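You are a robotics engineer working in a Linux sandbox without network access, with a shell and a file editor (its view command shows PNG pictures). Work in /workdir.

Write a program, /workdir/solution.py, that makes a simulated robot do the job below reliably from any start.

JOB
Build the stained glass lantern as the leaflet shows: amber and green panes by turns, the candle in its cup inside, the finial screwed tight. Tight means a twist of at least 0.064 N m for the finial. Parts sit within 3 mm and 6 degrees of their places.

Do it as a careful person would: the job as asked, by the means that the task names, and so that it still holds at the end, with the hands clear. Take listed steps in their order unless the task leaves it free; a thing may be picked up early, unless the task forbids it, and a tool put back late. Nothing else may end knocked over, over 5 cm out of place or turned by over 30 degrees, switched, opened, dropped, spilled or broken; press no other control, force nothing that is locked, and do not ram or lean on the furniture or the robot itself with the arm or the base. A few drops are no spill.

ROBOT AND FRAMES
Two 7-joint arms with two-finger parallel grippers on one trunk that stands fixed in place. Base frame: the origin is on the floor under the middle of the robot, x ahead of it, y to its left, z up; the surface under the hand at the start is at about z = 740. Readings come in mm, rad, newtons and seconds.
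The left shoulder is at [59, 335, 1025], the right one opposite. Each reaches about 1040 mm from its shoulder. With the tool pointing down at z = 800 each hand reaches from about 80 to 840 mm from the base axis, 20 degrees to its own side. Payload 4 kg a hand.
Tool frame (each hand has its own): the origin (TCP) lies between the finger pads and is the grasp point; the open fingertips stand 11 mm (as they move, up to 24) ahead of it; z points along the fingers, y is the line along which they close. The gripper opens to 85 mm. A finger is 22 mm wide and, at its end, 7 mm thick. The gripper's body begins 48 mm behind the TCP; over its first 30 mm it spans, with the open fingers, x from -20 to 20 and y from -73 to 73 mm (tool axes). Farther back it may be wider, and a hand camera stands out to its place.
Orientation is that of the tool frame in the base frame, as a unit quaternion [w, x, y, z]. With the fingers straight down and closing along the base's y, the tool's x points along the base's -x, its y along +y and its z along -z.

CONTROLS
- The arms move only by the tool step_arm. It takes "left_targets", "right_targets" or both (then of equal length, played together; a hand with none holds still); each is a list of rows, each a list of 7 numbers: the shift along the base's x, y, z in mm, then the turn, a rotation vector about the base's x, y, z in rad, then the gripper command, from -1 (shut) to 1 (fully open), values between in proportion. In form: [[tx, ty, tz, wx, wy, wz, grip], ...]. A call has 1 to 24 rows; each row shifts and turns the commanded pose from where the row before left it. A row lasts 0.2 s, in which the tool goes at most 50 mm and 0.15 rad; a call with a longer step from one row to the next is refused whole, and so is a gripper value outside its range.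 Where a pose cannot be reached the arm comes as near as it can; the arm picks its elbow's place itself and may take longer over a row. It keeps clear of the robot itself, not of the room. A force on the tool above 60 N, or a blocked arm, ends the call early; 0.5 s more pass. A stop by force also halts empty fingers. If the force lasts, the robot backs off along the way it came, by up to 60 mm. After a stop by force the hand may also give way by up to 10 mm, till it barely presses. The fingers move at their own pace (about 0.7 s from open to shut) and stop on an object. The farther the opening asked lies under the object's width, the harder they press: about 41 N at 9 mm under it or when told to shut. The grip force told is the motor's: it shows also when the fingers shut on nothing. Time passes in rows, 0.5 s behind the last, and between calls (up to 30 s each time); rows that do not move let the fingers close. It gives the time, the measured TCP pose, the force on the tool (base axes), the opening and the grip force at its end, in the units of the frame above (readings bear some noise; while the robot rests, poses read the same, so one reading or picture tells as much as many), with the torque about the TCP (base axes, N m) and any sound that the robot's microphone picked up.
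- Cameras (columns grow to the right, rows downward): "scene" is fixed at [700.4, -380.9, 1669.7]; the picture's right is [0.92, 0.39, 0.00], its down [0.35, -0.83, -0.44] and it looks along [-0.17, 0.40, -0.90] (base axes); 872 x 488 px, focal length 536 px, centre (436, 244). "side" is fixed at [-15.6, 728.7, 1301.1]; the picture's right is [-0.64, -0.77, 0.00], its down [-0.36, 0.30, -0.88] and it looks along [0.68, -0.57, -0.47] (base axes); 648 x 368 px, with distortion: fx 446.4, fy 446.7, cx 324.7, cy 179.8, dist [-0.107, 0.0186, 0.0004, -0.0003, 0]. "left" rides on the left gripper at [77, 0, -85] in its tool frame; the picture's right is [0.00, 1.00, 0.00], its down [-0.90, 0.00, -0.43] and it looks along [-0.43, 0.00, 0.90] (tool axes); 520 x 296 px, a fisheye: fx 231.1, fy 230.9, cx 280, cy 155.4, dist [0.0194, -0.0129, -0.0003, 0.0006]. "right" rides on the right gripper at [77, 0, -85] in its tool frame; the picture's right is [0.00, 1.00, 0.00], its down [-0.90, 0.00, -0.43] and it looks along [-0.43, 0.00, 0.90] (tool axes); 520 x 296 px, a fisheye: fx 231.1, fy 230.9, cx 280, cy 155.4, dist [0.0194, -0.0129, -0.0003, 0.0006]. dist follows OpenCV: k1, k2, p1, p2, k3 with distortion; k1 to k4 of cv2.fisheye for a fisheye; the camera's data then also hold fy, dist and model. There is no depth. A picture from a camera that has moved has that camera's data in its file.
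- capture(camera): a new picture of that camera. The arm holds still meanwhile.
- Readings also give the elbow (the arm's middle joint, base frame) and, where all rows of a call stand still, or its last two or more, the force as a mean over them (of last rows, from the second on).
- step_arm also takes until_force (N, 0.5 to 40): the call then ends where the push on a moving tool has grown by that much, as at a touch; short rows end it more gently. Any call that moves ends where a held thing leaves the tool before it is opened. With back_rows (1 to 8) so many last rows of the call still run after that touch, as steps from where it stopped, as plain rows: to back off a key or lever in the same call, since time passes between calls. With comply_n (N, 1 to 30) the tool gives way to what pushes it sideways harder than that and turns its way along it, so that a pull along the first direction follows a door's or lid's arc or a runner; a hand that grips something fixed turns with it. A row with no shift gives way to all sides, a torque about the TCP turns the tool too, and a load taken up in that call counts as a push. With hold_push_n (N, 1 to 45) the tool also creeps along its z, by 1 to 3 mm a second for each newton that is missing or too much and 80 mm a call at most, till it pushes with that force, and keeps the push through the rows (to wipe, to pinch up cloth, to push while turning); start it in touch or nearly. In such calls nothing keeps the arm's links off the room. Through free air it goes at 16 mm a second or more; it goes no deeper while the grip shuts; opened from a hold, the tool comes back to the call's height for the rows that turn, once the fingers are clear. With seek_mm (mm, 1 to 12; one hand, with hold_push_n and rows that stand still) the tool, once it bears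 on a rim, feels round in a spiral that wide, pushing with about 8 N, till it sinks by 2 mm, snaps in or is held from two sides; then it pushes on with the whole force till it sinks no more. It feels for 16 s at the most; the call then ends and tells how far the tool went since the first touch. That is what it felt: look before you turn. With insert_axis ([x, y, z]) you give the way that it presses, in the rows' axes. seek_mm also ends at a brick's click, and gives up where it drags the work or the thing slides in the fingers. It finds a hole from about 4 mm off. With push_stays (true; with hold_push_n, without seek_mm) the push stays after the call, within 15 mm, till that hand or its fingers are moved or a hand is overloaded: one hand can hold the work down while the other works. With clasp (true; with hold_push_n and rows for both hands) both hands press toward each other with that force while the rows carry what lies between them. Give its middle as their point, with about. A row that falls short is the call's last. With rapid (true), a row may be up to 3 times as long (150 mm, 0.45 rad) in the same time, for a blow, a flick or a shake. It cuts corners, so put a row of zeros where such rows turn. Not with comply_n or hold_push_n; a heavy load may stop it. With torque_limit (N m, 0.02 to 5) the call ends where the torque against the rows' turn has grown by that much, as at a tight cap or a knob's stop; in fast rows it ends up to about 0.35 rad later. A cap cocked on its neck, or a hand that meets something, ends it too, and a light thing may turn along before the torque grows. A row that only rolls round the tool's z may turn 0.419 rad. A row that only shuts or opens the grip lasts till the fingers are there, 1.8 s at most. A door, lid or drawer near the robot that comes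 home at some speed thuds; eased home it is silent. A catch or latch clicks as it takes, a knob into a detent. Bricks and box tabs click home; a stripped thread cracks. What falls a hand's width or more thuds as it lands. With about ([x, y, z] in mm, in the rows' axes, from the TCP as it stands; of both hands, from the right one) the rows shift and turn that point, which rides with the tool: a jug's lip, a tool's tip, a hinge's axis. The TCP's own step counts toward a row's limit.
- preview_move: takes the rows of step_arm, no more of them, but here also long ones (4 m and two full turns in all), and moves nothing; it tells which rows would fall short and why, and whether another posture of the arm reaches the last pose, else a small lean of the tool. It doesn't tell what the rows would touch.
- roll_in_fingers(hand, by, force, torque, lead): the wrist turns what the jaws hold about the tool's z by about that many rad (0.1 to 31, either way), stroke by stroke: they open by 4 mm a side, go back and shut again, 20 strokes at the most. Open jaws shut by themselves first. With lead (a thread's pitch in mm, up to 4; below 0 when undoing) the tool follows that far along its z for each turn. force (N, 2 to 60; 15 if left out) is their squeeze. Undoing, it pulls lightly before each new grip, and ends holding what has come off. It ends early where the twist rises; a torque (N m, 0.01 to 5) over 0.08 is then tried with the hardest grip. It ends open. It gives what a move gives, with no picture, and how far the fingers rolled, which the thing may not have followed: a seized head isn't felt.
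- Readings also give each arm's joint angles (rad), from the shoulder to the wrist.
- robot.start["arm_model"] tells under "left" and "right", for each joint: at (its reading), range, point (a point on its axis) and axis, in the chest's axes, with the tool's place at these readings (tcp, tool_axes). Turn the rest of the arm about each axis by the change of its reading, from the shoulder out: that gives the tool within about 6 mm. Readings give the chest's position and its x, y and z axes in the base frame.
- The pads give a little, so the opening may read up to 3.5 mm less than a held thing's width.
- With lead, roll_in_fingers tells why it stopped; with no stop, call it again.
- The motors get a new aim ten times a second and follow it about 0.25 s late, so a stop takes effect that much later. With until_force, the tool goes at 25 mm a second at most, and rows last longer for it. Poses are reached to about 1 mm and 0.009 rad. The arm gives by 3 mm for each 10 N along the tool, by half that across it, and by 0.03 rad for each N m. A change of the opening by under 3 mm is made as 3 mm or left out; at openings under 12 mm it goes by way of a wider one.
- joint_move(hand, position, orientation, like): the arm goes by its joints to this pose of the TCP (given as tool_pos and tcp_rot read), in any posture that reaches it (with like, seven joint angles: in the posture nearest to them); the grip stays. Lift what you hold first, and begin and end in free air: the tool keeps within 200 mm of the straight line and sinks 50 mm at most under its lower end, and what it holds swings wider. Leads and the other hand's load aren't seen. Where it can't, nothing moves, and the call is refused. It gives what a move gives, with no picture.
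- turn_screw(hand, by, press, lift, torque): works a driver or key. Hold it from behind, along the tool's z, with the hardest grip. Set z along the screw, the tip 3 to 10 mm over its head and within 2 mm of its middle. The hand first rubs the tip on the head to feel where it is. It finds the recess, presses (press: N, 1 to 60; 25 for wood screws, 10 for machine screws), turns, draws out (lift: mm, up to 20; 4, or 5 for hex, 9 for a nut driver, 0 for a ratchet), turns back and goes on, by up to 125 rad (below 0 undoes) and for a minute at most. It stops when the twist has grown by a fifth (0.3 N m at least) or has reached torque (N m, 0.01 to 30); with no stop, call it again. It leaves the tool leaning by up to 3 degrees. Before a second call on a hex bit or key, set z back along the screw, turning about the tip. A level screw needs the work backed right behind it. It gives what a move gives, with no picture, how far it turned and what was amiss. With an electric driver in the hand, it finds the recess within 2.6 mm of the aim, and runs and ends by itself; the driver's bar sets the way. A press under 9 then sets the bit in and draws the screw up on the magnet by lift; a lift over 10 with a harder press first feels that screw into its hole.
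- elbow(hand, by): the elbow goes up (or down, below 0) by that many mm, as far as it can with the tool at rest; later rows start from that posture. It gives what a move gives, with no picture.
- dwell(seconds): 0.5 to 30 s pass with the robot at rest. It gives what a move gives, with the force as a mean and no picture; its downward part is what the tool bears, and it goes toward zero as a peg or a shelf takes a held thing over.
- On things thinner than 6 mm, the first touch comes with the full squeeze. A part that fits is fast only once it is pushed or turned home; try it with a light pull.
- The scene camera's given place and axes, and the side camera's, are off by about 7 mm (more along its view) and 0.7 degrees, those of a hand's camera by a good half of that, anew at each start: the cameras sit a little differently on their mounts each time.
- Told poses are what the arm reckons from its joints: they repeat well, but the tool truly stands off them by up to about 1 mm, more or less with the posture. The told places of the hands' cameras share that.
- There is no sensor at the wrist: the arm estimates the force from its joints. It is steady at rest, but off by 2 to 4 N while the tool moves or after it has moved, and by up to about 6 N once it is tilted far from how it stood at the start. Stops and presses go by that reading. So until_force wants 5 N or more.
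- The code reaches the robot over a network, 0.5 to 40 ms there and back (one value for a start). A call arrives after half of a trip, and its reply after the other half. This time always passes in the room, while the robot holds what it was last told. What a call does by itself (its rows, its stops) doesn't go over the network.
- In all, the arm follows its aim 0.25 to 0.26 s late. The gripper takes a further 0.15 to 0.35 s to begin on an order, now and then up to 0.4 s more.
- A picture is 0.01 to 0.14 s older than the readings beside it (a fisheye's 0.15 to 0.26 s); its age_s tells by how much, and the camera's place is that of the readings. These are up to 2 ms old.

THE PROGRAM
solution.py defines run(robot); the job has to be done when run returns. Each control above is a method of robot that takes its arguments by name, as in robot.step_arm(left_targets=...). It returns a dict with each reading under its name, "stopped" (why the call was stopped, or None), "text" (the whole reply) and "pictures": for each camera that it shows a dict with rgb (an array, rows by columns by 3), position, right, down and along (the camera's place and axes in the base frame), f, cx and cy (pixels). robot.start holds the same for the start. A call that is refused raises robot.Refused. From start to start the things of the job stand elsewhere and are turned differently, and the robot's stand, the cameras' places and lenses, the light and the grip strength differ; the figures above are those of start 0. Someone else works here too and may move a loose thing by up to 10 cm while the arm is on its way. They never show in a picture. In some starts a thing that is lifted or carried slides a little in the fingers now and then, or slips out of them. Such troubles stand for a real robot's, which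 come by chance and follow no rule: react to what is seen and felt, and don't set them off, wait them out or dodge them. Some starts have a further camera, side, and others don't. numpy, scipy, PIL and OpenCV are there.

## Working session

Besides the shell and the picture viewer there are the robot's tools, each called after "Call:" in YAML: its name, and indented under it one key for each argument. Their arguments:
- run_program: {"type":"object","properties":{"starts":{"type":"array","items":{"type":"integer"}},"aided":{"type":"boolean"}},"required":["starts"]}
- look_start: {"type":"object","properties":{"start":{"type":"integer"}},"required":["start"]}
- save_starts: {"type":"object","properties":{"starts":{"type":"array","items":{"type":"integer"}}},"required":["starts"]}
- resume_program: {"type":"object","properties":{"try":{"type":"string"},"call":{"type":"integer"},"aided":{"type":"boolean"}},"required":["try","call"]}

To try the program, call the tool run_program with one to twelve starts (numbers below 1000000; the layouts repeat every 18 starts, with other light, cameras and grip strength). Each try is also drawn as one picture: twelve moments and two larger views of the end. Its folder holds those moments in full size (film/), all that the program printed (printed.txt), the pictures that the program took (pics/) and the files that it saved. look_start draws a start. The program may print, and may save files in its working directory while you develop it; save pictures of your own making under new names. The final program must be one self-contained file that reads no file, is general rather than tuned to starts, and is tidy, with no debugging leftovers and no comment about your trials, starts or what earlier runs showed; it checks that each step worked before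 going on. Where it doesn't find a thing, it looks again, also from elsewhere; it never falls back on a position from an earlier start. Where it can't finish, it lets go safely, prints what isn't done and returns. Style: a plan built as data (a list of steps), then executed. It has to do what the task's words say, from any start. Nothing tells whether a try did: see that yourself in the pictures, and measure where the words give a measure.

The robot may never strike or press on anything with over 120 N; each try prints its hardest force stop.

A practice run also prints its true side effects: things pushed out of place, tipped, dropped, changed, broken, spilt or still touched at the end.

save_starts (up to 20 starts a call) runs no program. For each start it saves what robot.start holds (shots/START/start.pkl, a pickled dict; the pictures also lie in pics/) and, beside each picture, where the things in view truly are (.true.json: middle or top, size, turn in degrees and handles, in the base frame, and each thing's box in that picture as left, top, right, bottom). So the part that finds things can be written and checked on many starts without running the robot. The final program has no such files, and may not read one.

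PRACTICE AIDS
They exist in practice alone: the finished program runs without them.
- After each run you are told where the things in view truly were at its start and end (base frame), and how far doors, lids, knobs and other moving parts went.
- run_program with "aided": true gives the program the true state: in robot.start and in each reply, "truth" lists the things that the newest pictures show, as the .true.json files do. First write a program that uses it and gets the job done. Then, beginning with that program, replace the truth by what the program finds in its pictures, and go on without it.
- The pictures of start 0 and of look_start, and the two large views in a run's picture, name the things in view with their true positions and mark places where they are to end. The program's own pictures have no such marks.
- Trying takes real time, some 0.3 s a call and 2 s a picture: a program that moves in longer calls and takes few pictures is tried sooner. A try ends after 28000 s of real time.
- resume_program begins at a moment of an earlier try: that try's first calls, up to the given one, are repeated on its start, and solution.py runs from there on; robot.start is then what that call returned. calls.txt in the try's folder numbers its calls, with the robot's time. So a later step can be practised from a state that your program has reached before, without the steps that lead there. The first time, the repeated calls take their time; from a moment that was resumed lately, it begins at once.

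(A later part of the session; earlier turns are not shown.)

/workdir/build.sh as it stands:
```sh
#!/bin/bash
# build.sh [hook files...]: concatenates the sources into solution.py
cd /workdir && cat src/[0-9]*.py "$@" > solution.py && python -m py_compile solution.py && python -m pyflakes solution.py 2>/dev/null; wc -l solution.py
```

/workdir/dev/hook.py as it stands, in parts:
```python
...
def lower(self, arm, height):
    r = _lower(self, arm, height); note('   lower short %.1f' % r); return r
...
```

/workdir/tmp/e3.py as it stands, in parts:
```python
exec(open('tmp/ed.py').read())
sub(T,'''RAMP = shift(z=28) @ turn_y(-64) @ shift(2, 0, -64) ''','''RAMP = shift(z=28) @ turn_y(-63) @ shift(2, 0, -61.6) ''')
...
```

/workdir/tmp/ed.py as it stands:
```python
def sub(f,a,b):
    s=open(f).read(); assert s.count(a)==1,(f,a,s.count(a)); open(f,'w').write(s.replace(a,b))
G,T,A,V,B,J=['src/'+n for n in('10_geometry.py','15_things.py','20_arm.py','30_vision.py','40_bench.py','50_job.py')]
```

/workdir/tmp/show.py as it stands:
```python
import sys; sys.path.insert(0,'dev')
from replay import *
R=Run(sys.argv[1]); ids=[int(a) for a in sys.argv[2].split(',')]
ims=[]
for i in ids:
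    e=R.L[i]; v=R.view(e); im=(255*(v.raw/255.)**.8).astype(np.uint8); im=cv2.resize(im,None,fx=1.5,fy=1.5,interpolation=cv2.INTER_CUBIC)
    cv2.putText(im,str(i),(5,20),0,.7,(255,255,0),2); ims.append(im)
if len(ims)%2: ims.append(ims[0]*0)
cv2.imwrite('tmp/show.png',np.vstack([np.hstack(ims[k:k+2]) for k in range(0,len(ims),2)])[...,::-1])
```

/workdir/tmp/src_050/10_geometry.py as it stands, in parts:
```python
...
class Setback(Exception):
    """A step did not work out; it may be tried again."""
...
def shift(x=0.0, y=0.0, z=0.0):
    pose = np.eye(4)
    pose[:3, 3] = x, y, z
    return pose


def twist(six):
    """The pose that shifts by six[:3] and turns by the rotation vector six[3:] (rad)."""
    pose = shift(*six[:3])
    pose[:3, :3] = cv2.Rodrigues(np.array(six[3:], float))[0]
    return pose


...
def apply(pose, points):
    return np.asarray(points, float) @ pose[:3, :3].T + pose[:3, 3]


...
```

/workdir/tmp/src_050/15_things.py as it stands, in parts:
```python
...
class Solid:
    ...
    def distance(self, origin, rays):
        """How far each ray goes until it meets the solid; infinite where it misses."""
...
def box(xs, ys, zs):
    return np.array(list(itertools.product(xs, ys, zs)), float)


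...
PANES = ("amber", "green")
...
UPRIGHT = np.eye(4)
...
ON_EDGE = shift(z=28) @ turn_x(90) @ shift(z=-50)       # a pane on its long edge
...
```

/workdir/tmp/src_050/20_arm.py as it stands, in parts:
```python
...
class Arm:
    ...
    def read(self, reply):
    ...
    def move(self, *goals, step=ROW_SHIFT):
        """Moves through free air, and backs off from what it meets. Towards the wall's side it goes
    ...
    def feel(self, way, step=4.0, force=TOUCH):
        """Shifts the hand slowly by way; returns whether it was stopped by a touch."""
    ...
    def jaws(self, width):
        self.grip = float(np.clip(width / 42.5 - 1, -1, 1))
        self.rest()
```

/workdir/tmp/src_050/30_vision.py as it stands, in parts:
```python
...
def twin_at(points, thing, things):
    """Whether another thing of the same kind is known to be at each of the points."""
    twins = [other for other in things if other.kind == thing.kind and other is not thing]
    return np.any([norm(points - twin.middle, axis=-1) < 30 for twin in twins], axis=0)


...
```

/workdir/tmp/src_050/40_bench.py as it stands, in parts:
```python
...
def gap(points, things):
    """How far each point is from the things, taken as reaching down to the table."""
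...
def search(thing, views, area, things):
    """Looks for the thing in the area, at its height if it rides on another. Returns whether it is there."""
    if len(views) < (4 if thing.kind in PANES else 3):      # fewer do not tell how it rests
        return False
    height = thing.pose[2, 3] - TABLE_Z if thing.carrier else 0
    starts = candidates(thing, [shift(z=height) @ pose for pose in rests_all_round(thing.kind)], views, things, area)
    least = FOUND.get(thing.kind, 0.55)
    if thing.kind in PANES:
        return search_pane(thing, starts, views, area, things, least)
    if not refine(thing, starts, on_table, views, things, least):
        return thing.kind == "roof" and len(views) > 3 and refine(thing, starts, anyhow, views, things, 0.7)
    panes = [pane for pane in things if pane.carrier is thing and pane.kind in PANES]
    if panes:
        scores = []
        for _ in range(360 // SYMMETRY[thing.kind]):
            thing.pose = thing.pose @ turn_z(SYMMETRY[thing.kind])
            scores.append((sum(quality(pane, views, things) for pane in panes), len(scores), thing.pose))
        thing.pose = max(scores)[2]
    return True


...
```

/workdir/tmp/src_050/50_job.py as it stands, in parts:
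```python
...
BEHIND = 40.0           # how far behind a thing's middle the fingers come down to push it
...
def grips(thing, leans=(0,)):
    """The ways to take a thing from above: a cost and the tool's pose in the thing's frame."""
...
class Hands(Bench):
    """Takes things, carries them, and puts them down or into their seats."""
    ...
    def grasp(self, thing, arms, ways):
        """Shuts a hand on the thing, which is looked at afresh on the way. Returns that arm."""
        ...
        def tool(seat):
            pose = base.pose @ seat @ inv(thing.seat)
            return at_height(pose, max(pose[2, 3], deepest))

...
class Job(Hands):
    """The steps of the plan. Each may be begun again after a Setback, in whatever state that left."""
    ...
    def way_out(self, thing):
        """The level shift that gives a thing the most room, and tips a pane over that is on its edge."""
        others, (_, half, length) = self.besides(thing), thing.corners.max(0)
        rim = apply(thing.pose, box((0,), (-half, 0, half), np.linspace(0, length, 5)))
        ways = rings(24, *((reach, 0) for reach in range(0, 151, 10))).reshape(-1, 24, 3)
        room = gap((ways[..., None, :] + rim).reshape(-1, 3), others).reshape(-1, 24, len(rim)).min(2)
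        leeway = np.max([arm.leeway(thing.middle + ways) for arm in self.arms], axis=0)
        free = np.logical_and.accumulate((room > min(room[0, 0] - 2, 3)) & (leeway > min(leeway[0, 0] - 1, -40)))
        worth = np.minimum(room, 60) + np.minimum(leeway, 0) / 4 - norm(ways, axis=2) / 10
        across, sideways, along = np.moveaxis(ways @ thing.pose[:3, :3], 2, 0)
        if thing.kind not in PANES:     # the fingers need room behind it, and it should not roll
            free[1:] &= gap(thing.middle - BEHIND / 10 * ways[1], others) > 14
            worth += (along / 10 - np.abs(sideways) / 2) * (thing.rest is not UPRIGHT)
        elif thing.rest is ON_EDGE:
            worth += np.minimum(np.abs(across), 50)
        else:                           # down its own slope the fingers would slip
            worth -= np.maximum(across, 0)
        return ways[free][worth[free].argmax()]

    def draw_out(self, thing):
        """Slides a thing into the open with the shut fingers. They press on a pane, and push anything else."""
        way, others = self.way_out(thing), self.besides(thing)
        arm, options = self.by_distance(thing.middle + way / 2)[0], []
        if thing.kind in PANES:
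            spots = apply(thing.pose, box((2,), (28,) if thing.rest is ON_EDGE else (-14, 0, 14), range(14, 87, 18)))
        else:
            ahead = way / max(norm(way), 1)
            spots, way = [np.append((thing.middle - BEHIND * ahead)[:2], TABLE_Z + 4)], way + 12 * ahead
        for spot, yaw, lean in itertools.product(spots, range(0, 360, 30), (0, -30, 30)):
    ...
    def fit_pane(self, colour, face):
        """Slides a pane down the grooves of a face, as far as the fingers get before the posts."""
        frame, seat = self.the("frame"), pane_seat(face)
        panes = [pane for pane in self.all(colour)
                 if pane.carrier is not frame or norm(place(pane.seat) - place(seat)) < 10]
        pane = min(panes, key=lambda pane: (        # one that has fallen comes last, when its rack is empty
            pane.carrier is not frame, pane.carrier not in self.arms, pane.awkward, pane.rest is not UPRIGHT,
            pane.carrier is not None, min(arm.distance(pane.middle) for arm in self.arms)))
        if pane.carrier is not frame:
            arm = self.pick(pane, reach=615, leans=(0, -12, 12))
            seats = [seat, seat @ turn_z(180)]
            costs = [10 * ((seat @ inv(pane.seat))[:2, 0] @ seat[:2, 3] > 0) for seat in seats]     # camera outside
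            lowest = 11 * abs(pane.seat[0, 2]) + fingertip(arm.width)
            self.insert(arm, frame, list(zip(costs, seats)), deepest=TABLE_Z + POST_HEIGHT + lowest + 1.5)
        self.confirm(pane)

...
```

Call:
run_program:
  starts: [3049,3050,3051,3052]
  aided: true

```text
start 3049: the program ran to its end; ended at 2638 s after 1396 calls; force stops 0; side effects: none; picture: runs/051_start3049/film.png
truly, at the start (base frame, mm): lantern frame middle [692.0, 116.0, 797.0], turned 109.0 degrees; candle cup middle [527.0, 135.0, 752.0], turned -14.0 degrees; lantern candle middle [463.0, 159.0, 761.0], turned -173.0 degrees; amber pane middle [556.0, 345.0, 798.0], turned -69.0 degrees; amber pane middle [601.0, 362.0, 798.0], turned -69.0 degrees; amber pane middle [646.0, 379.0, 798.0], turned -69.0 degrees; green pane middle [495.0, -115.0, 798.0], turned -92.0 degrees; green pane middle [543.0, -117.0, 798.0], turned -92.0 degrees; green pane middle [591.0, -119.0, 798.0], turned -92.0 degrees; lantern roof middle [594.0, 573.0, 778.0], turned 150.0 degrees; finial middle [663.0, -76.0, 752.0], turned -47.0 degrees; pane rack middle [599.0, 361.0, 754.0], turned -69.0 degrees; pane rack middle [541.0, -117.0, 754.0], turned -92.0 degrees
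truly, at the end (base frame, mm): lantern frame middle [542.0, 42.0, 797.0], turned 135.0 degrees; candle cup middle [541.0, 42.0, 786.0], turned 173.0 degrees; lantern candle middle [540.0, 42.0, 799.0], turned 4.0 degrees; amber pane middle [557.0, -12.0, 804.0], turned -164.0 degrees; amber pane middle [582.0, 81.0, 804.0], turned 135.0 degrees; amber pane middle [487.0, 56.0, 804.0], turned 75.0 degrees; green pane middle [528.0, -99.0, 813.0], turned -92.0 degrees; green pane middle [544.0, -117.0, 798.0], turned -92.0 degrees; green pane middle [528.0, 96.0, 804.0], turned 15.0 degrees; lantern roof middle [594.0, 573.0, 778.0], turned 150.0 degrees; finial middle [663.0, -76.0, 752.0], turned -47.0 degrees; pane rack middle [599.0, 361.0, 754.0], turned -69.0 degrees; pane rack middle [541.0, -117.0, 754.0], turned -92.0 degrees
[30] fit_pane amber 0 | DROP edge
[45] fit_pane amber 4 | there is no free place to pass the amber pane on
[49] fit_pane amber 4 | no hand can get at the amber pane
[60] fit_pane green 1 | DROP near
[64] fit_pane green 1 | no hand can get at the green pane
[64] fit_pane green 1 | no hand can get at the green pane
[85] fit_pane green 3 | the green pane is not found
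[103] fit_pane green 3 | the green pane is not found
[121] fit_pane green 3 | the green pane is not found
[139] fit_pane green 3 | the green pane is not found
[157] fit_pane green 3 | the green pane is not found
[175] fit_pane green 3 | the green pane is not found
[193] fit_pane green 3 | the green pane is not found
[211] fit_pane green 3 | the green pane is not found
[229] fit_pane green 3 | the green pane is not found
[247] fit_pane green 3 | the green pane is not found
[265] fit_pane green 3 | the green pane is not found
[283] fit_pane green 3 | the green pane is not found
Not done: slide green pane 2 into the frame; slide green pane 3 into the frame; take the hands away

start 3050: the program ran to its end; ended at 1402 s after 1031 calls; force stops 0; side effects: none; picture: runs/051_start3050/film.png
truly, at the start (base frame, mm): lantern frame middle [681.0, 66.0, 797.0], turned 48.0 degrees; candle cup middle [508.0, 175.0, 752.0], turned 123.0 degrees; lantern candle middle [418.0, 62.0, 761.0], turned -80.0 degrees; amber pane middle [657.0, 287.0, 798.0], turned -85.0 degrees; amber pane middle [705.0, 291.0, 798.0], turned -85.0 degrees; amber pane middle [753.0, 295.0, 798.0], turned -85.0 degrees; green pane middle [522.0, -156.0, 798.0], turned -79.0 degrees; green pane middle [569.0, -146.0, 798.0], turned -79.0 degrees; green pane middle [616.0, -137.0, 798.0], turned -79.0 degrees; lantern roof middle [480.0, 515.0, 778.0], turned -176.0 degrees; finial middle [538.0, -284.0, 752.0], turned -61.0 degrees; pane rack middle [567.0, -147.0, 754.0], turned -79.0 degrees
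truly, at the end (base frame, mm): lantern frame middle [570.0, -2.0, 797.0], turned 39.0 degrees; candle cup middle [570.0, -2.0, 786.0], turned -102.0 degrees; lantern candle middle [569.0, -2.0, 799.0], turned 59.0 degrees; amber pane middle [605.0, -46.0, 804.0], turned -141.0 degrees; amber pane middle [590.0, 50.0, 804.0], turned 160.0 degrees; amber pane middle [515.0, -10.0, 804.0], turned -81.0 degrees; green pane middle [542.0, -77.0, 776.0], turned -23.0 degrees; green pane middle [535.0, 41.0, 804.0], turned 39.0 degrees; green pane middle [611.0, -137.0, 798.0], turned -78.0 degrees; lantern roof middle [480.0, 515.0, 778.0], turned -176.0 degrees; finial middle [538.0, -284.0, 752.0], turned -61.0 degrees; pane rack middle [566.0, -148.0, 754.0], turned -78.0 degrees; pane rack middle [703.0, 290.0, 754.0], turned -85.0 degrees
[30] fit_pane amber 0 | DROP askew
[51] fit_pane amber 4 | there is no free place to pass the amber pane on
[62] fit_pane green 1 | DROP edge
[79] fit_pane green 3 | the green pane does not go into its seat
[85] fit_pane green 3 | the green pane does not go into its seat
[91] fit_pane green 3 | the green pane does not go into its seat
[100] fit_pane green 3 | the green pane does not go into its seat
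[106] fit_pane green 3 | the green pane does not go into its seat
[112] fit_pane green 3 | the green pane does not go into its seat
[123] fit_pane green 3 | the green pane does not go into its seat
[129] fit_pane green 3 | the green pane does not go into its seat
[135] fit_pane green 3 | the green pane does not go into its seat
[144] fit_pane green 3 | the green pane does not go into its seat
[150] fit_pane green 3 | the green pane does not go into its seat
[156] fit_pane green 3 | the green pane does not go into its seat
Not done: slide green pane 2 into the frame; slide green pane 3 into the frame; take the hands away

start 3051: the program ran to its end; ended at 591 s after 463 calls; force stops 0; side effects: none; picture: runs/051_start3051/film.png
truly, at the start (base frame, mm): lantern frame middle [631.0, 52.0, 797.0], turned -115.0 degrees; candle cup middle [398.0, 152.0, 752.0], turned 140.0 degrees; lantern candle middle [436.0, -34.0, 761.0], turned 116.0 degrees; amber pane middle [600.0, 324.0, 798.0], turned -95.0 degrees; amber pane middle [648.0, 319.0, 798.0], turned -95.0 degrees; amber pane middle [696.0, 315.0, 798.0], turned -95.0 degrees; green pane middle [612.0, -187.0, 798.0], turned -117.0 degrees; green pane middle [655.0, -209.0, 798.0], turned -117.0 degrees; green pane middle [698.0, -231.0, 798.0], turned -117.0 degrees; lantern roof middle [610.0, 511.0, 778.0], turned 154.0 degrees; finial middle [630.0, -354.0, 752.0], turned -10.0 degrees; pane rack middle [653.0, -208.0, 754.0], turned -117.0 degrees; pane rack middle [646.0, 319.0, 754.0], turned -95.0 degrees; lantern leaflet middle [858.0, 51.0, 873.0], turned -90.0 degrees
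truly, at the end (base frame, mm): lantern frame middle [566.0, 1.0, 797.0], turned -119.0 degrees; candle cup middle [566.0, 2.0, 786.0], turned -121.0 degrees; lantern candle middle [566.0, 2.0, 799.0], turned -149.0 degrees; amber pane middle [567.0, -55.0, 804.0], turned 1.0 degrees; amber pane middle [614.0, 30.0, 804.0], turned -59.0 degrees; amber pane middle [517.0, 28.0, 804.0], turned -119.0 degrees; green pane middle [615.0, -26.0, 804.0], turned 61.0 degrees; green pane middle [565.0, 57.0, 804.0], turned 1.0 degrees; green pane middle [519.0, -28.0, 804.0], turned -59.0 degrees; lantern roof middle [644.0, 561.0, 778.0], turned 155.0 degrees; finial middle [630.0, -354.0, 752.0], turned -10.0 degrees; pane rack middle [653.0, -208.0, 754.0], turned -117.0 degrees; pane rack middle [646.0, 319.0, 754.0], turned -95.0 degrees
[30] fit_pane amber 0 | DROP edge
[42] fit_pane amber 4 | no hand can get at the amber pane
[53] fit_pane green 1 | DROP near
The lantern is built.

start 3052: the program ran to its end; ended at 523 s after 427 calls; force stops 0; side effects: none; picture: runs/051_start3052/film.png
truly, at the start (base frame, mm): lantern frame middle [602.0, 46.0, 797.0], turned 95.0 degrees; candle cup middle [454.0, 194.0, 752.0], turned 26.0 degrees; lantern candle middle [443.0, -63.0, 761.0], turned 121.0 degrees; amber pane middle [561.0, 200.0, 798.0], turned -78.0 degrees; amber pane middle [608.0, 210.0, 798.0], turned -78.0 degrees; amber pane middle [655.0, 219.0, 798.0], turned -78.0 degrees; green pane middle [611.0, -250.0, 798.0], turned -105.0 degrees; green pane middle [657.0, -263.0, 798.0], turned -105.0 degrees; green pane middle [704.0, -276.0, 798.0], turned -105.0 degrees; lantern roof middle [524.0, 396.0, 778.0],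 turned -21.0 degrees; finial middle [407.0, -166.0, 752.0], turned -41.0 degrees; pane rack middle [656.0, -263.0, 754.0], turned -105.0 degrees; pane rack middle [606.0, 209.0, 754.0], turned -78.0 degrees
truly, at the end (base frame, mm): lantern frame middle [557.0, 7.0, 797.0], turned 95.0 degrees; candle cup middle [557.0, 7.0, 786.0], turned 170.0 degrees; lantern candle middle [556.0, 7.0, 799.0], turned -4.0 degrees; amber pane middle [588.0, -39.0, 804.0], turned -145.0 degrees; amber pane middle [580.0, 57.0, 804.0], turned 155.0 degrees; amber pane middle [501.0, 2.0, 804.0], turned 95.0 degrees; green pane middle [612.0, 12.0, 804.0], turned 95.0 degrees; green pane middle [525.0, 53.0, 804.0], turned -145.0 degrees; green pane middle [533.0, -43.0, 804.0], turned -25.0 degrees; lantern roof middle [524.0, 396.0, 778.0], turned -21.0 degrees; finial middle [407.0, -166.0, 752.0], turned -41.0 degrees; pane rack middle [656.0, -263.0, 754.0], turned -105.0 degrees; pane rack middle [606.0, 209.0, 754.0], turned -78.0 degrees
[24] fit_pane amber 0 | DROP edge
[34] fit_pane amber 2 | something slipped out of the left hand
[46] fit_pane green 1 | DROP edge
[58] fit_pane green 5 | no hand can get at the green pane
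The lantern is built.
```

```bash
cd /workdir; ./build.sh >/dev/null; awk '/^\[60\]/,/^\[72\]/' runs/051_start3049/notes.txt | cut -c1-190; python tmp/show.py runs/051_start3049 61,62,63,64,69,70
```

```text
[60] t=475 call=350 right grasp<take<take<pick w=56.1 [496.7, -116.1, 849.0]
   fit green in_slot OK [0.82, 0.83, 0.84, 0.31, 0.29] moved [0.4, -0.6, -0.0] err [-0.3, -0.7, -0.0] tilt 2/1.0
   >> step_arm 479.8 let_fall<insert<fit_pane ['heard: thud']
SETBACK DROP near
== recover t 480.9
[61] t=486 call=362 right views_of<find<track_down<recover w=68.0 [503.6, -95.1, 1018.9]
   fit frame on_table OK [0.81] moved [-0.7, -0.4, 0.0] err [-0.4, -1.6, 0.5] tilt 0/0.0
   fit green in_seat FAIL [0.1, 0.11, 0.13] moved [0.0, 0.0, 0.0] err [1.2, 189.5, -8.0] tilt 29/0.0
   fit green in_slot FAIL [0.29, 0.34, 0.13, 0.07, 0.35] moved [0.0, 0.0, 0.0] err [-31.3, -21.7, -14.0] tilt 29/1.0
[62] t=497 call=371 right look_from<look_at<views_of<find w=68.0 [497.0, -182.7, 998.7]
   fit frame on_table OK [0.83] moved [0.3, 0.2, 0.0] err [-0.1, -1.5, 0.5] tilt 0/0.0
   fit green in_seat FAIL [0.1, 0.11, 0.07] moved [0.0, 0.0, 0.0] err [1.3, 189.6, -8.0] tilt 29/0.0
   fit green in_slot FAIL [0.19, 0.19, 0.18, 0.06, 0.22] moved [0.0, 0.0, 0.0] err [-31.3, -21.7, -14.0] tilt 29/1.0
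[63] t=502 call=374 right look_from<look_at<views_of<find w=68.0 [585.3, -75.3, 999.7]
   fit frame on_table OK [0.82] moved [0.0, 0.1, 0.0] err [-0.1, -1.4, 0.5] tilt 0/0.0
   fit green in_seat FAIL [0.1, 0.08, 0.15] moved [0.0, 0.0, 0.0] err [1.5, 189.7, -8.0] tilt 29/0.0
   fit green in_slot FAIL [0.13, 0.14, 0.16, 0.06, 0.17] moved [0.0, 0.0, 0.0] err [-31.3, -21.7, -14.0] tilt 29/1.0
[64] t=506 call=377 right look_from<look_at<views_of<find w=68.0 [459.0, -18.9, 999.9]
   fit frame on_table OK [0.83] moved [-0.0, -0.1, 0.0] err [-0.1, -1.5, 0.5] tilt 0/0.0
   fit green in_seat FAIL [0.15, 0.14, 0.16] moved [0.0, 0.0, 0.0] err [1.5, 189.6, -8.0] tilt 29/0.0
   fit green in_slot FAIL [0.14, 0.15, 0.14, 0.06, 0.21] moved [0.0, 0.0, 0.0] err [-31.3, -21.7, -14.0] tilt 29/1.0
   fit green on_table FAIL [0.35, 0.27, 0.26, 0.36, 0.14, 0.39, 0.29, 0.19] moved [0.0, 0.0, 0.0] err [-25.4, -0.9, -22.0] tilt 29/0.0
   fit green anyhow OK [0.4, 0.89, 0.88, 0.89] moved [1.5, 1.4, 27.4] err [-0.3, -1.0, -0.5] tilt 29/28.2
== fit_pane green 1 t 506.0
SETBACK no hand can get at the green pane
== recover t 506.0
== fit_pane green 1 t 510.6
SETBACK no hand can get at the green pane
== recover t 510.6
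== put_down t 512.1
== fit_pane green 1 t 512.1
[65] t=516 call=386 right grasp<take<take<pick w=71.9 [589.5, -120.8, 905.9]
   fit rack on_table OK [0.89] moved [-0.1, 0.3, -0.0] err [0.1, -0.9, 0.0] tilt 0/0.0
   fit green in_slot OK [0.78, 0.78, 0.78, 0.34, 0.36] moved [0.4, 0.0, -0.0] err [-0.1, -0.9, -0.0] tilt 2/1.8
[66] t=523 call=393 right grasp<take<take<pick w=56.1 [592.7, -119.3, 849.3]
   fit green in_slot OK [0.97, 0.97, 0.97, 0.34, 0.34] moved [-0.3, -0.6, 0.0] err [-0.3, -0.8, -0.0] tilt 2/1.8
[67] t=534 call=400 right look_at_load<insert<insert<fit_pane w=56.1 [525.7, 94.9, 982.1]
   fit green in_hand OK [0.98, 0.98, 0.98, 0.98] moved [-1.6, -0.7, -13.9] err [-0.2, -0.6, -1.2] tilt 0/0.4
   fit frame on_table OK [0.72] moved [-0.1, 0.5, 0.0] err [-0.2, -1.0, 0.5] tilt 0/0.0
[68] t=547 call=410 right views_of<confirm<fit_pane w=64.0 [528.7, 95.0, 907.6]
   fit frame on_table OK [0.74] moved [-0.2, 0.2, 0.0] err [-0.4, -0.7, 0.5] tilt 0/0.0
   fit green in_seat OK [0.76, 0.77, 0.77] moved [0.5, -0.1, 0.1] err [-0.2, -0.6, 0.1] tilt 0/0.2
== fit_pane green 3 t 547.0
   lower short 19.8
[69] t=571 call=422 right views_of<find<draw_out<bring_out w=85.1 [505.7, -259.4, 904.2]
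[70] t=576 call=427 right look_from<look_at<views_of<find w=85.1 [497.6, -328.0, 999.1]
[71] t=581 call=432 right look_from<look_at<views_of<find w=85.1 [612.2, -251.9, 1000.5]
[72] t=586 call=437 right look_from<look_at<views_of<find w=85.1 [510.0, -161.2, 1000.7]
```

View /workdir/tmp/show.png

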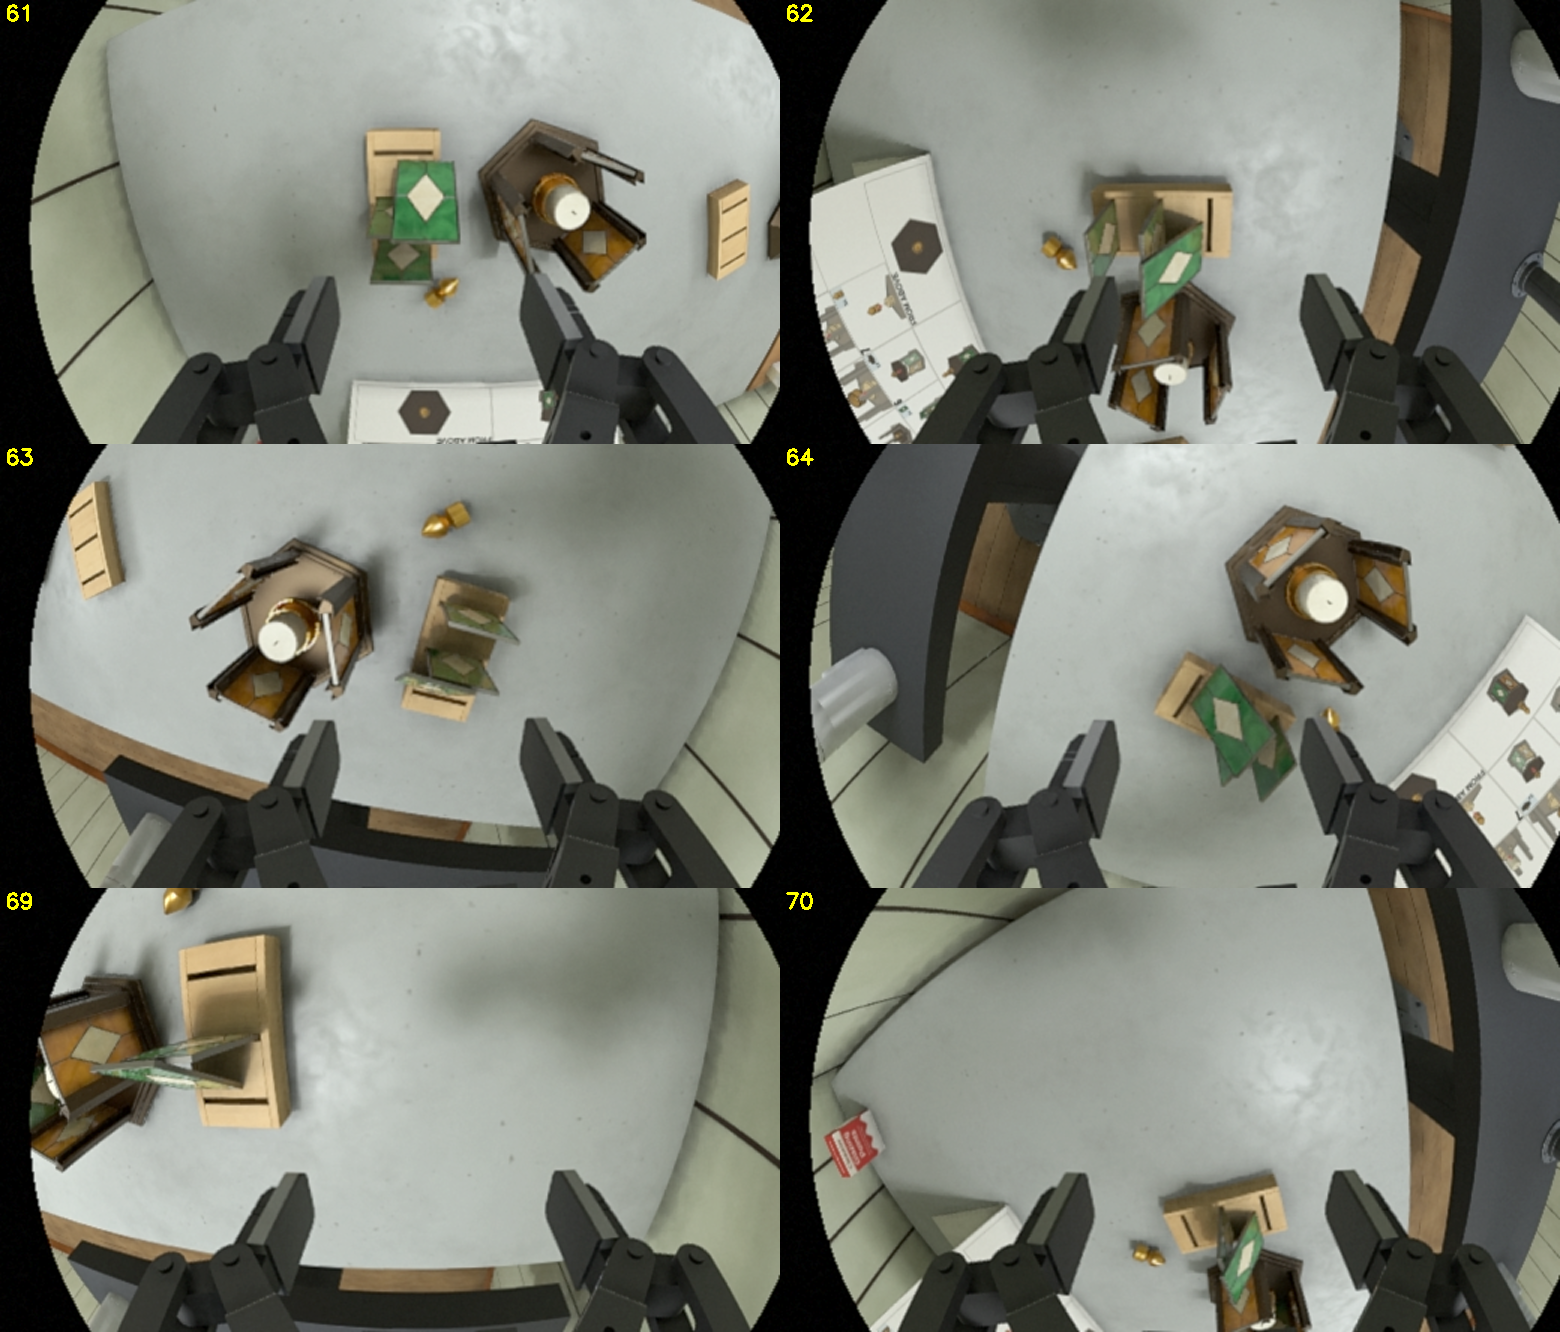

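```bash
cd /workdir; awk '/^\[62\]/,/^\[77\]/' runs/051_start3050/notes.txt | cut -c1-170; python tmp/show.py runs/051_start3050 63,66,73,74
```

```text
[62] t=508 call=361 right grasp<take<pick<fit_pane w=56.0 [524.0, -155.3, 849.5]
   fit green in_slot OK [0.93, 0.92, 0.92, 0.22, 0.17] moved [-0.8, -0.4, 0.0] err [0.2, 0.1, -0.0] tilt 2/2.2
SETBACK DROP edge
== recover t 512.5
[63] t=517 call=371 right views_of<find<track_down<recover w=68.0 [517.7, -118.0, 943.6]
   fit green in_slot FAIL [0.21, 0.03, 0.23, 0.13, 0.06] moved [0.0, 0.0, 0.0] err [-46.8, -9.9, -0.0] tilt 2/2.2
[64] t=522 call=376 right look_from<look_at<views_of<find w=68.0 [507.3, -206.1, 1000.3]
   fit green in_slot FAIL [0.18, 0.04, 0.2, 0.09, 0.05] moved [0.0, 0.0, 0.0] err [-46.8, -9.9, -0.0] tilt 2/2.2
[65] t=526 call=379 right look_from<look_at<views_of<find w=68.0 [600.0, -104.3, 999.3]
   fit green in_slot FAIL [0.14, 0.05, 0.14, 0.07, 0.06] moved [0.0, 0.0, 0.0] err [-46.8, -9.9, -0.0] tilt 2/2.2
[66] t=530 call=382 right look_from<look_at<views_of<find w=68.0 [478.2, -41.6, 1000.5]
   fit green in_slot FAIL [0.12, 0.05, 0.13, 0.08, 0.06] moved [0.0, 0.0, 0.0] err [-46.8, -9.9, -0.0] tilt 2/2.2
   fit green on_table FAIL [0.29, 0.22, 0.25, 0.26, 0.28, 0.27, 0.3, 0.27, 0.22, 0.31, 0.26, 0.32, 0.24, 0.36, 0.19] moved [0.0, 0.0, 0.0] err [-21.4, -42.4, 14.0] tilt 7
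   fit green anyhow FAIL [0.18, 0.58, 0.39, 0.34] moved [0.0, 0.0, 0.0] err [-21.4, -42.4, 14.0] tilt 79/0.0
[67] t=541 call=386 right look_from<look_at<find<track_down w=68.0 [373.2, -121.3, 910.7]
   fit green in_slot FAIL [0.12, 0.05, 0.13, 0.08, 0.06] moved [0.0, 0.0, 0.0] err [-46.8, -9.9, -0.0] tilt 2/2.2
   fit green on_table FAIL [0.29, 0.23, 0.25, 0.28, 0.28, 0.27, 0.34, 0.32, 0.24, 0.3, 0.25, 0.26, 0.27, 0.44, 0.25] moved [0.0, 0.0, 0.0] err [-21.4, -42.4, 14.0] tilt 7
   fit green anyhow OK [0.2, 0.82, 0.82, 0.83] moved [48.8, 83.9, 44.3] err [1.0, 0.0, -0.7] tilt 79/100.4
== fit_pane green 1 t 540.8
[68] t=550 call=391 right grasp<take<take<pick w=72.0 [569.1, -146.5, 904.0]
   fit rack on_table OK [0.84] moved [-0.9, -0.7, -0.0] err [1.3, 0.1, -0.0] tilt 0/0.0
   fit green in_slot OK [0.84, 0.84, 0.84, 0.35, 0.38] moved [0.3, 0.0, -0.0] err [1.0, -0.6, -0.0] tilt 2/1.6
[69] t=556 call=397 right grasp<take<take<pick w=56.0 [571.1, -146.8, 849.3]
   fit green in_slot OK [0.82, 0.78, 0.82, 0.31, 0.31] moved [-0.2, -0.3, 0.0] err [1.2, -0.1, -0.0] tilt 2/2.1
[70] t=564 call=403 right look_at_load<insert<insert<fit_pane w=56.0 [536.1, 39.7, 980.7]
   fit green in_hand OK [0.9, 0.9, 0.57, 0.41] moved [0.8, 0.5, -1.6] err [-0.3, 1.2, -1.2] tilt 1/0.2
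   fit frame on_table OK [0.71] moved [-0.3, 1.2, 0.0] err [0.0, 0.6, 0.5] tilt 0/0.0
[71] t=576 call=412 right views_of<confirm<fit_pane w=64.1 [535.8, 40.3, 906.6]
   fit frame on_table OK [0.72] moved [-0.3, 0.4, 0.0] err [-0.3, 1.0, 0.5] tilt 0/0.0
   fit green in_seat OK [0.68, 0.72, 0.71] moved [0.1, -0.4, 0.2] err [0.2, 0.6, 0.2] tilt 0/0.2
== fit_pane green 3 t 575.6
[72] t=580 call=417 right grasp<take<take<pick w=72.0 [615.4, -136.9, 904.5]
   fit rack on_table OK [0.9] moved [-0.8, 0.4, 0.0] err [0.5, 0.5, -0.0] tilt 0/0.0
   fit green in_slot OK [0.9, 0.91, 0.9, 0.32, 0.27] moved [-0.3, -0.1, -0.0] err [-0.2, 0.4, -0.0] tilt 2/1.8
[73] t=588 call=424 right grasp<take<take<pick w=56.0 [616.8, -137.3, 850.0]
   fit green in_slot OK [0.97, 0.95, 0.96, 0.32, 0.22] moved [-0.3, 0.3, 0.0] err [-0.3, 0.8, -0.0] tilt 2/1.9
[74] t=594 call=430 right look_at_load<insert<insert<fit_pane w=56.0 [552.0, -54.7, 980.1]
   fit green in_hand OK [0.9, 0.89, 0.59, 0.39] moved [0.3, -1.7, -1.6] err [0.1, -1.4, -1.5] tilt 0/1.1
   fit frame on_table OK [0.7] moved [-0.1, -1.3, 0.0] err [-0.4, -0.4, 0.5] tilt 0/0.0
[75] t=604 call=437 right look_at_load<insert<insert<fit_pane w=56.0 [550.5, -54.6, 973.3]
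   fit green in_hand OK [0.95, 0.95, 0.63, 0.36] moved [-0.3, -1.2, -0.2] err [0.1, -1.1, -1.5] tilt 0/0.6
   fit frame on_table OK [0.66] moved [-0.0, 0.3, -0.0] err [-0.4, -0.1, 0.5] tilt 0/0.0
[76] t=613 call=443 right look_at_load<insert<insert<fit_pane w=56.0 [549.4, -54.1, 972.7]
   fit green in_hand OK [0.95, 0.93, 0.52, 0.34] moved [-0.4, -0.9, -0.3] err [-0.1, -1.6, -2.4] tilt 0/0.6
   fit frame on_table OK [0.68] moved [-0.1, -0.1, 0.0] err [-0.6, -0.2, 0.5] tilt 0/0.0
[77] t=618 call=449 right look_at_load<insert<insert<fit_pane w=56.0 [550.5, -52.7, 973.4]
```

View /workdir/tmp/show.png

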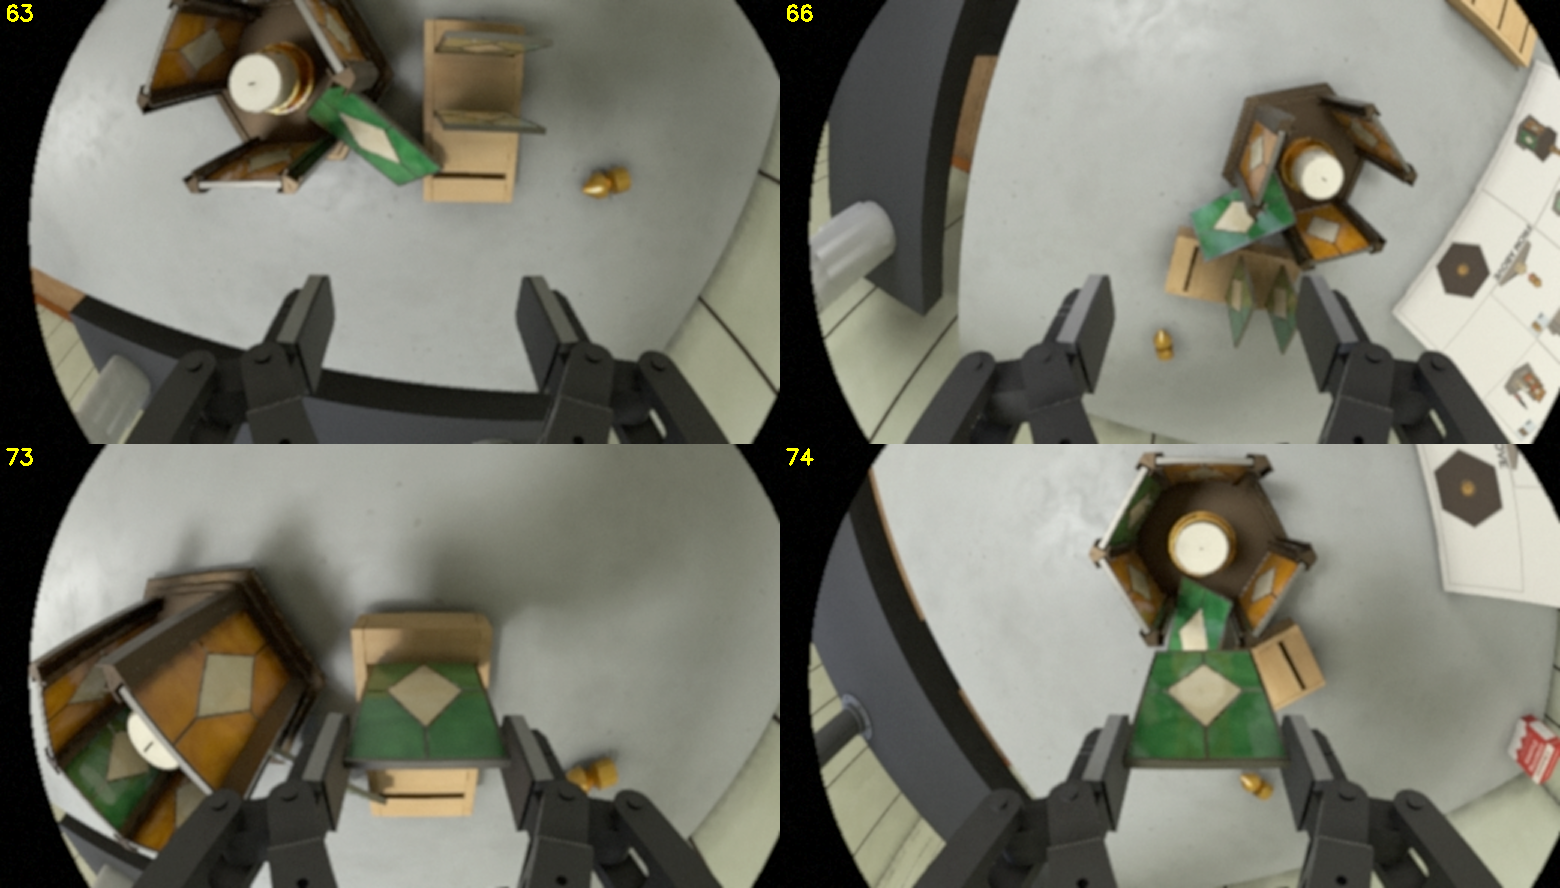

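```bash
cd /workdir; cat > tmp/slips2.py <<'EOF'
import glob,re,numpy as np
seen=set()
for p in sorted(glob.glob('runs/*/notes.txt')):
    L=open(p).read().split('\n'); pr=open(p[:-9]+'printed.txt').read()
    step=None; last=None
    for k,l in enumerate(L):
        if l.startswith('== '): step=l
        m=re.match(r'\[(\d+)\] t=(\d+) call=(\d+) (\w+) (\S+) w=(\S+) (.*)',l)
        if m: last=m
        if 'SETBACK something slipped' in l and step.startswith('== fit_pane') and last and abs(eval(last.group(7))[2]-849)<6:
            key=(p.split('_')[1],step.split(' t ')[0])
            if key in seen: continue
            seen.add(key)
            j=k+2
            while j<len(L) and not L[j].startswith('== '): j+=1
            fits=[x for x in L[k:j] if re.match('   fit (amber|green)',x)]
            f=fits[-1] if fits else ''
            print(p[5:-10],re.sub(r'\[[^\]]*\] moved \[[^\]]*\]','',f)[7:],'| end:', 'built' if 'is built' in pr else 'NOT' if 'Not done' in pr else '?')
EOF
python tmp/slips2.py
```

```text
020_start42 green in_slot OK  err [1.1, 2.7, -0.0] tilt 2/2.2 | end: built
020_start47 green on_table OK  err [-0.3, -0.1, 0.0] tilt 90/90.0 | end: NOT
024_start78 green anyhow FAIL  err [-21.7, -165.2, 22.0] tilt 90/0.0 | end: NOT
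024_start81 amber in_slot OK  err [0.2, -0.2, -0.1] tilt 2/2.2 | end: built
024_start94 amber in_slot OK  err [0.4, -0.0, -0.4] tilt 4/4.5 | end: NOT
024_start94 green in_slot OK  err [0.9, -0.5, -0.1] tilt 3/2.3 | end: NOT
029_start1028 green in_slot OK  err [0.3, -0.2, -0.0] tilt 2/1.6 | end: built
029_start1042 amber anyhow FAIL  err [1.6, 2.1, -0.0] tilt 90/90.0 | end: built
029_start1042 green in_slot OK  err [0.7, 1.8, -0.1] tilt 4/3.7 | end: built
029_start94 green in_slot OK  err [0.3, -0.3, -0.1] tilt 4/4.2 | end: built
030_start1003 green anyhow OK  err [289.5, 190.5, -36.0] tilt 0/88.7 | end: NOT
030_start1029 amber in_slot OK  err [0.5, 0.5, -0.0] tilt 2/1.4 | end: built
030_start1050 amber anyhow OK  err [-0.3, -0.8, -1.6] tilt 90/89.8 | end: NOT
031_start1020 green anyhow FAIL  err [-1.1, -0.1, 0.0] tilt 90/90.0 | end: built
032_start1050 amber in_slot OK  err [-0.3, -0.2, -0.1] tilt 4/3.4 | end: built
032_start2002 green in_slot OK  err [1.0, -0.8, -0.2] tilt 4/4.1 | end: built
033_start1008 green in_slot OK   | end: built
033_start1008 green in_slot OK  err [0.8, 0.8, -0.0] tilt 0/0.7 | end: built
033_start1012 amber in_slot OK  err [1.0, 0.3, -0.1] tilt 4/3.5 | end: built
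037_start1014 amber in_slot OK  err [-1.6, -0.6, -0.0] tilt 0/0.4 | end: built
037_start1014 green in_slot OK  err [-0.8, 0.2, 2.7] tilt 15/14.8 | end: built
038_start1005 amber in_slot OK  err [-0.8, 0.2, -0.0] tilt 3/2.9 | end: built
038_start1005 green in_slot OK  err [-7.7, -1.1, -20.2] tilt 0/2.3 | end: built
042_start3004 amber in_slot OK  err [-1.0, 1.2, -0.1] tilt 4/3.9 | end: built
043_start3012 green in_slot OK  err [-0.5, 1.7, -0.0] tilt 2/2.3 | end: built
051_start3052 amber in_slot OK  err [0.1, -0.6, -0.1] tilt 4/3.0 | end: built
```

```bash
cd /workdir; cat > /tmp/e.py <<'EOF'
exec(open('tmp/ed.py').read())
sub(V,'''axis=-1) < 30 for twin in twins]''','''axis=-1) < 20 for twin in twins]''')
sub(J,'''        pane = min(panes, key=lambda pane: (        # one that has fallen comes last, when its rack is empty
            pane.carrier is not frame, pane.carrier not in self.arms, pane.awkward, pane.rest is not UPRIGHT,
            pane.carrier is not None, min(arm.distance(pane.middle) for arm in self.arms)))
''','''        sill = apply(frame.pose @ seat, box((0,), range(-24, 25, 8), (0,)))
        pane = min(panes, key=lambda pane: (        # one that has fallen comes last, unless it is in the way
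            pane.carrier is not frame, pane.carrier not in self.arms, gap(sill, [pane]).min() > 3, pane.awkward,
            pane.rest is not UPRIGHT, pane.carrier is not None, min(arm.distance(pane.middle) for arm in self.arms)))
''')
sub(J,'''            worth += np.minimum(np.abs(across), 50)
''','''            worth += np.minimum(np.abs(across), 50)
        elif thing.rest is UPRIGHT:     # it is pushed at its edge
            worth -= 2 * np.abs(across)
''')
sub(J,'''They press on a pane, and push anything else."""''','''They press on a lying pane, and push anything else."""''')
sub(J,'''        if thing.kind in PANES:
            spots = apply(thing.pose, box((2,), (28,) if thing.rest is ON_EDGE else (-14, 0, 14), range(14, 87, 18)))
        else:
            ahead = way / max(norm(way), 1)
            spots, way''','''        ahead, pressed = way / max(norm(way), 1), thing.kind in PANES and thing.rest is not UPRIGHT
        if pressed:
            spots = apply(thing.pose, box((2,), (28,) if thing.rest is ON_EDGE else (-14, 0, 14), range(14, 87, 18)))
        elif thing.kind in PANES:
            spots, way = [thing.middle - (BEHIND + 12) * ahead], way + 24 * ahead
        else:
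            spots, way''')
sub(J,'''        if thing.kind in PANES:
            self.lower(arm, tool[2, 3])''','''        if pressed:
            self.lower(arm, tool[2, 3])''')
EOF
python /tmp/e.py
cat > dev/cards.py <<'EOF'

# ---- dev: a pane let go on top of its rack, near its neighbour; or let go half into an open face of the frame
import random
_take = Hands.take
DONE = set()
def take(job, thing, arms, leans=(0,)):
    if thing.kind in PANES and thing.kind not in DONE:
        DONE.add(thing.kind)
        rack = thing.carrier
        towards = (rack.middle - thing.middle) * [1, 1, 0]; towards /= norm(towards)
        arm = job.grasp(thing, arms, grips(thing, leans))
        arm.move(shift(z=45) @ arm.pose, step=20)
        side = np.cross([0, 0, 1], towards)
        pivot = shift(*apply(thing.pose, [0, 0, 0]))
        tilt = twist([0, 0, 0, *side * 0.16])
        arm.move(shift(*towards * random.uniform(10, 18) + side * random.uniform(-15, 15)) @ pivot @ tilt @ inv(pivot) @ arm.pose, step=10)
        arm.feel([0, 0, -24])
        arm.jaws(72); arm.move(shift(z=50) @ arm.pose); arm.jaws(44)
        raise Setback('CARDS')
    return _take(job, thing, arms, leans)
Hands.take = take
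PLAN = [p for p in PLAN if p[1] not in (Job.fit_roof, Job.screw_finial, Job.fit_round)]
EOF
./build.sh dev/hook.py dev/cards.py; grep -n "capture\|step_arm" runs/051_start3050/calls.txt | sed -n '1,3p'
```

```text
1790 solution.py
1:1 5.4 s step_arm
2:2 7.9 s step_arm
4:4 12.0 s step_arm
```

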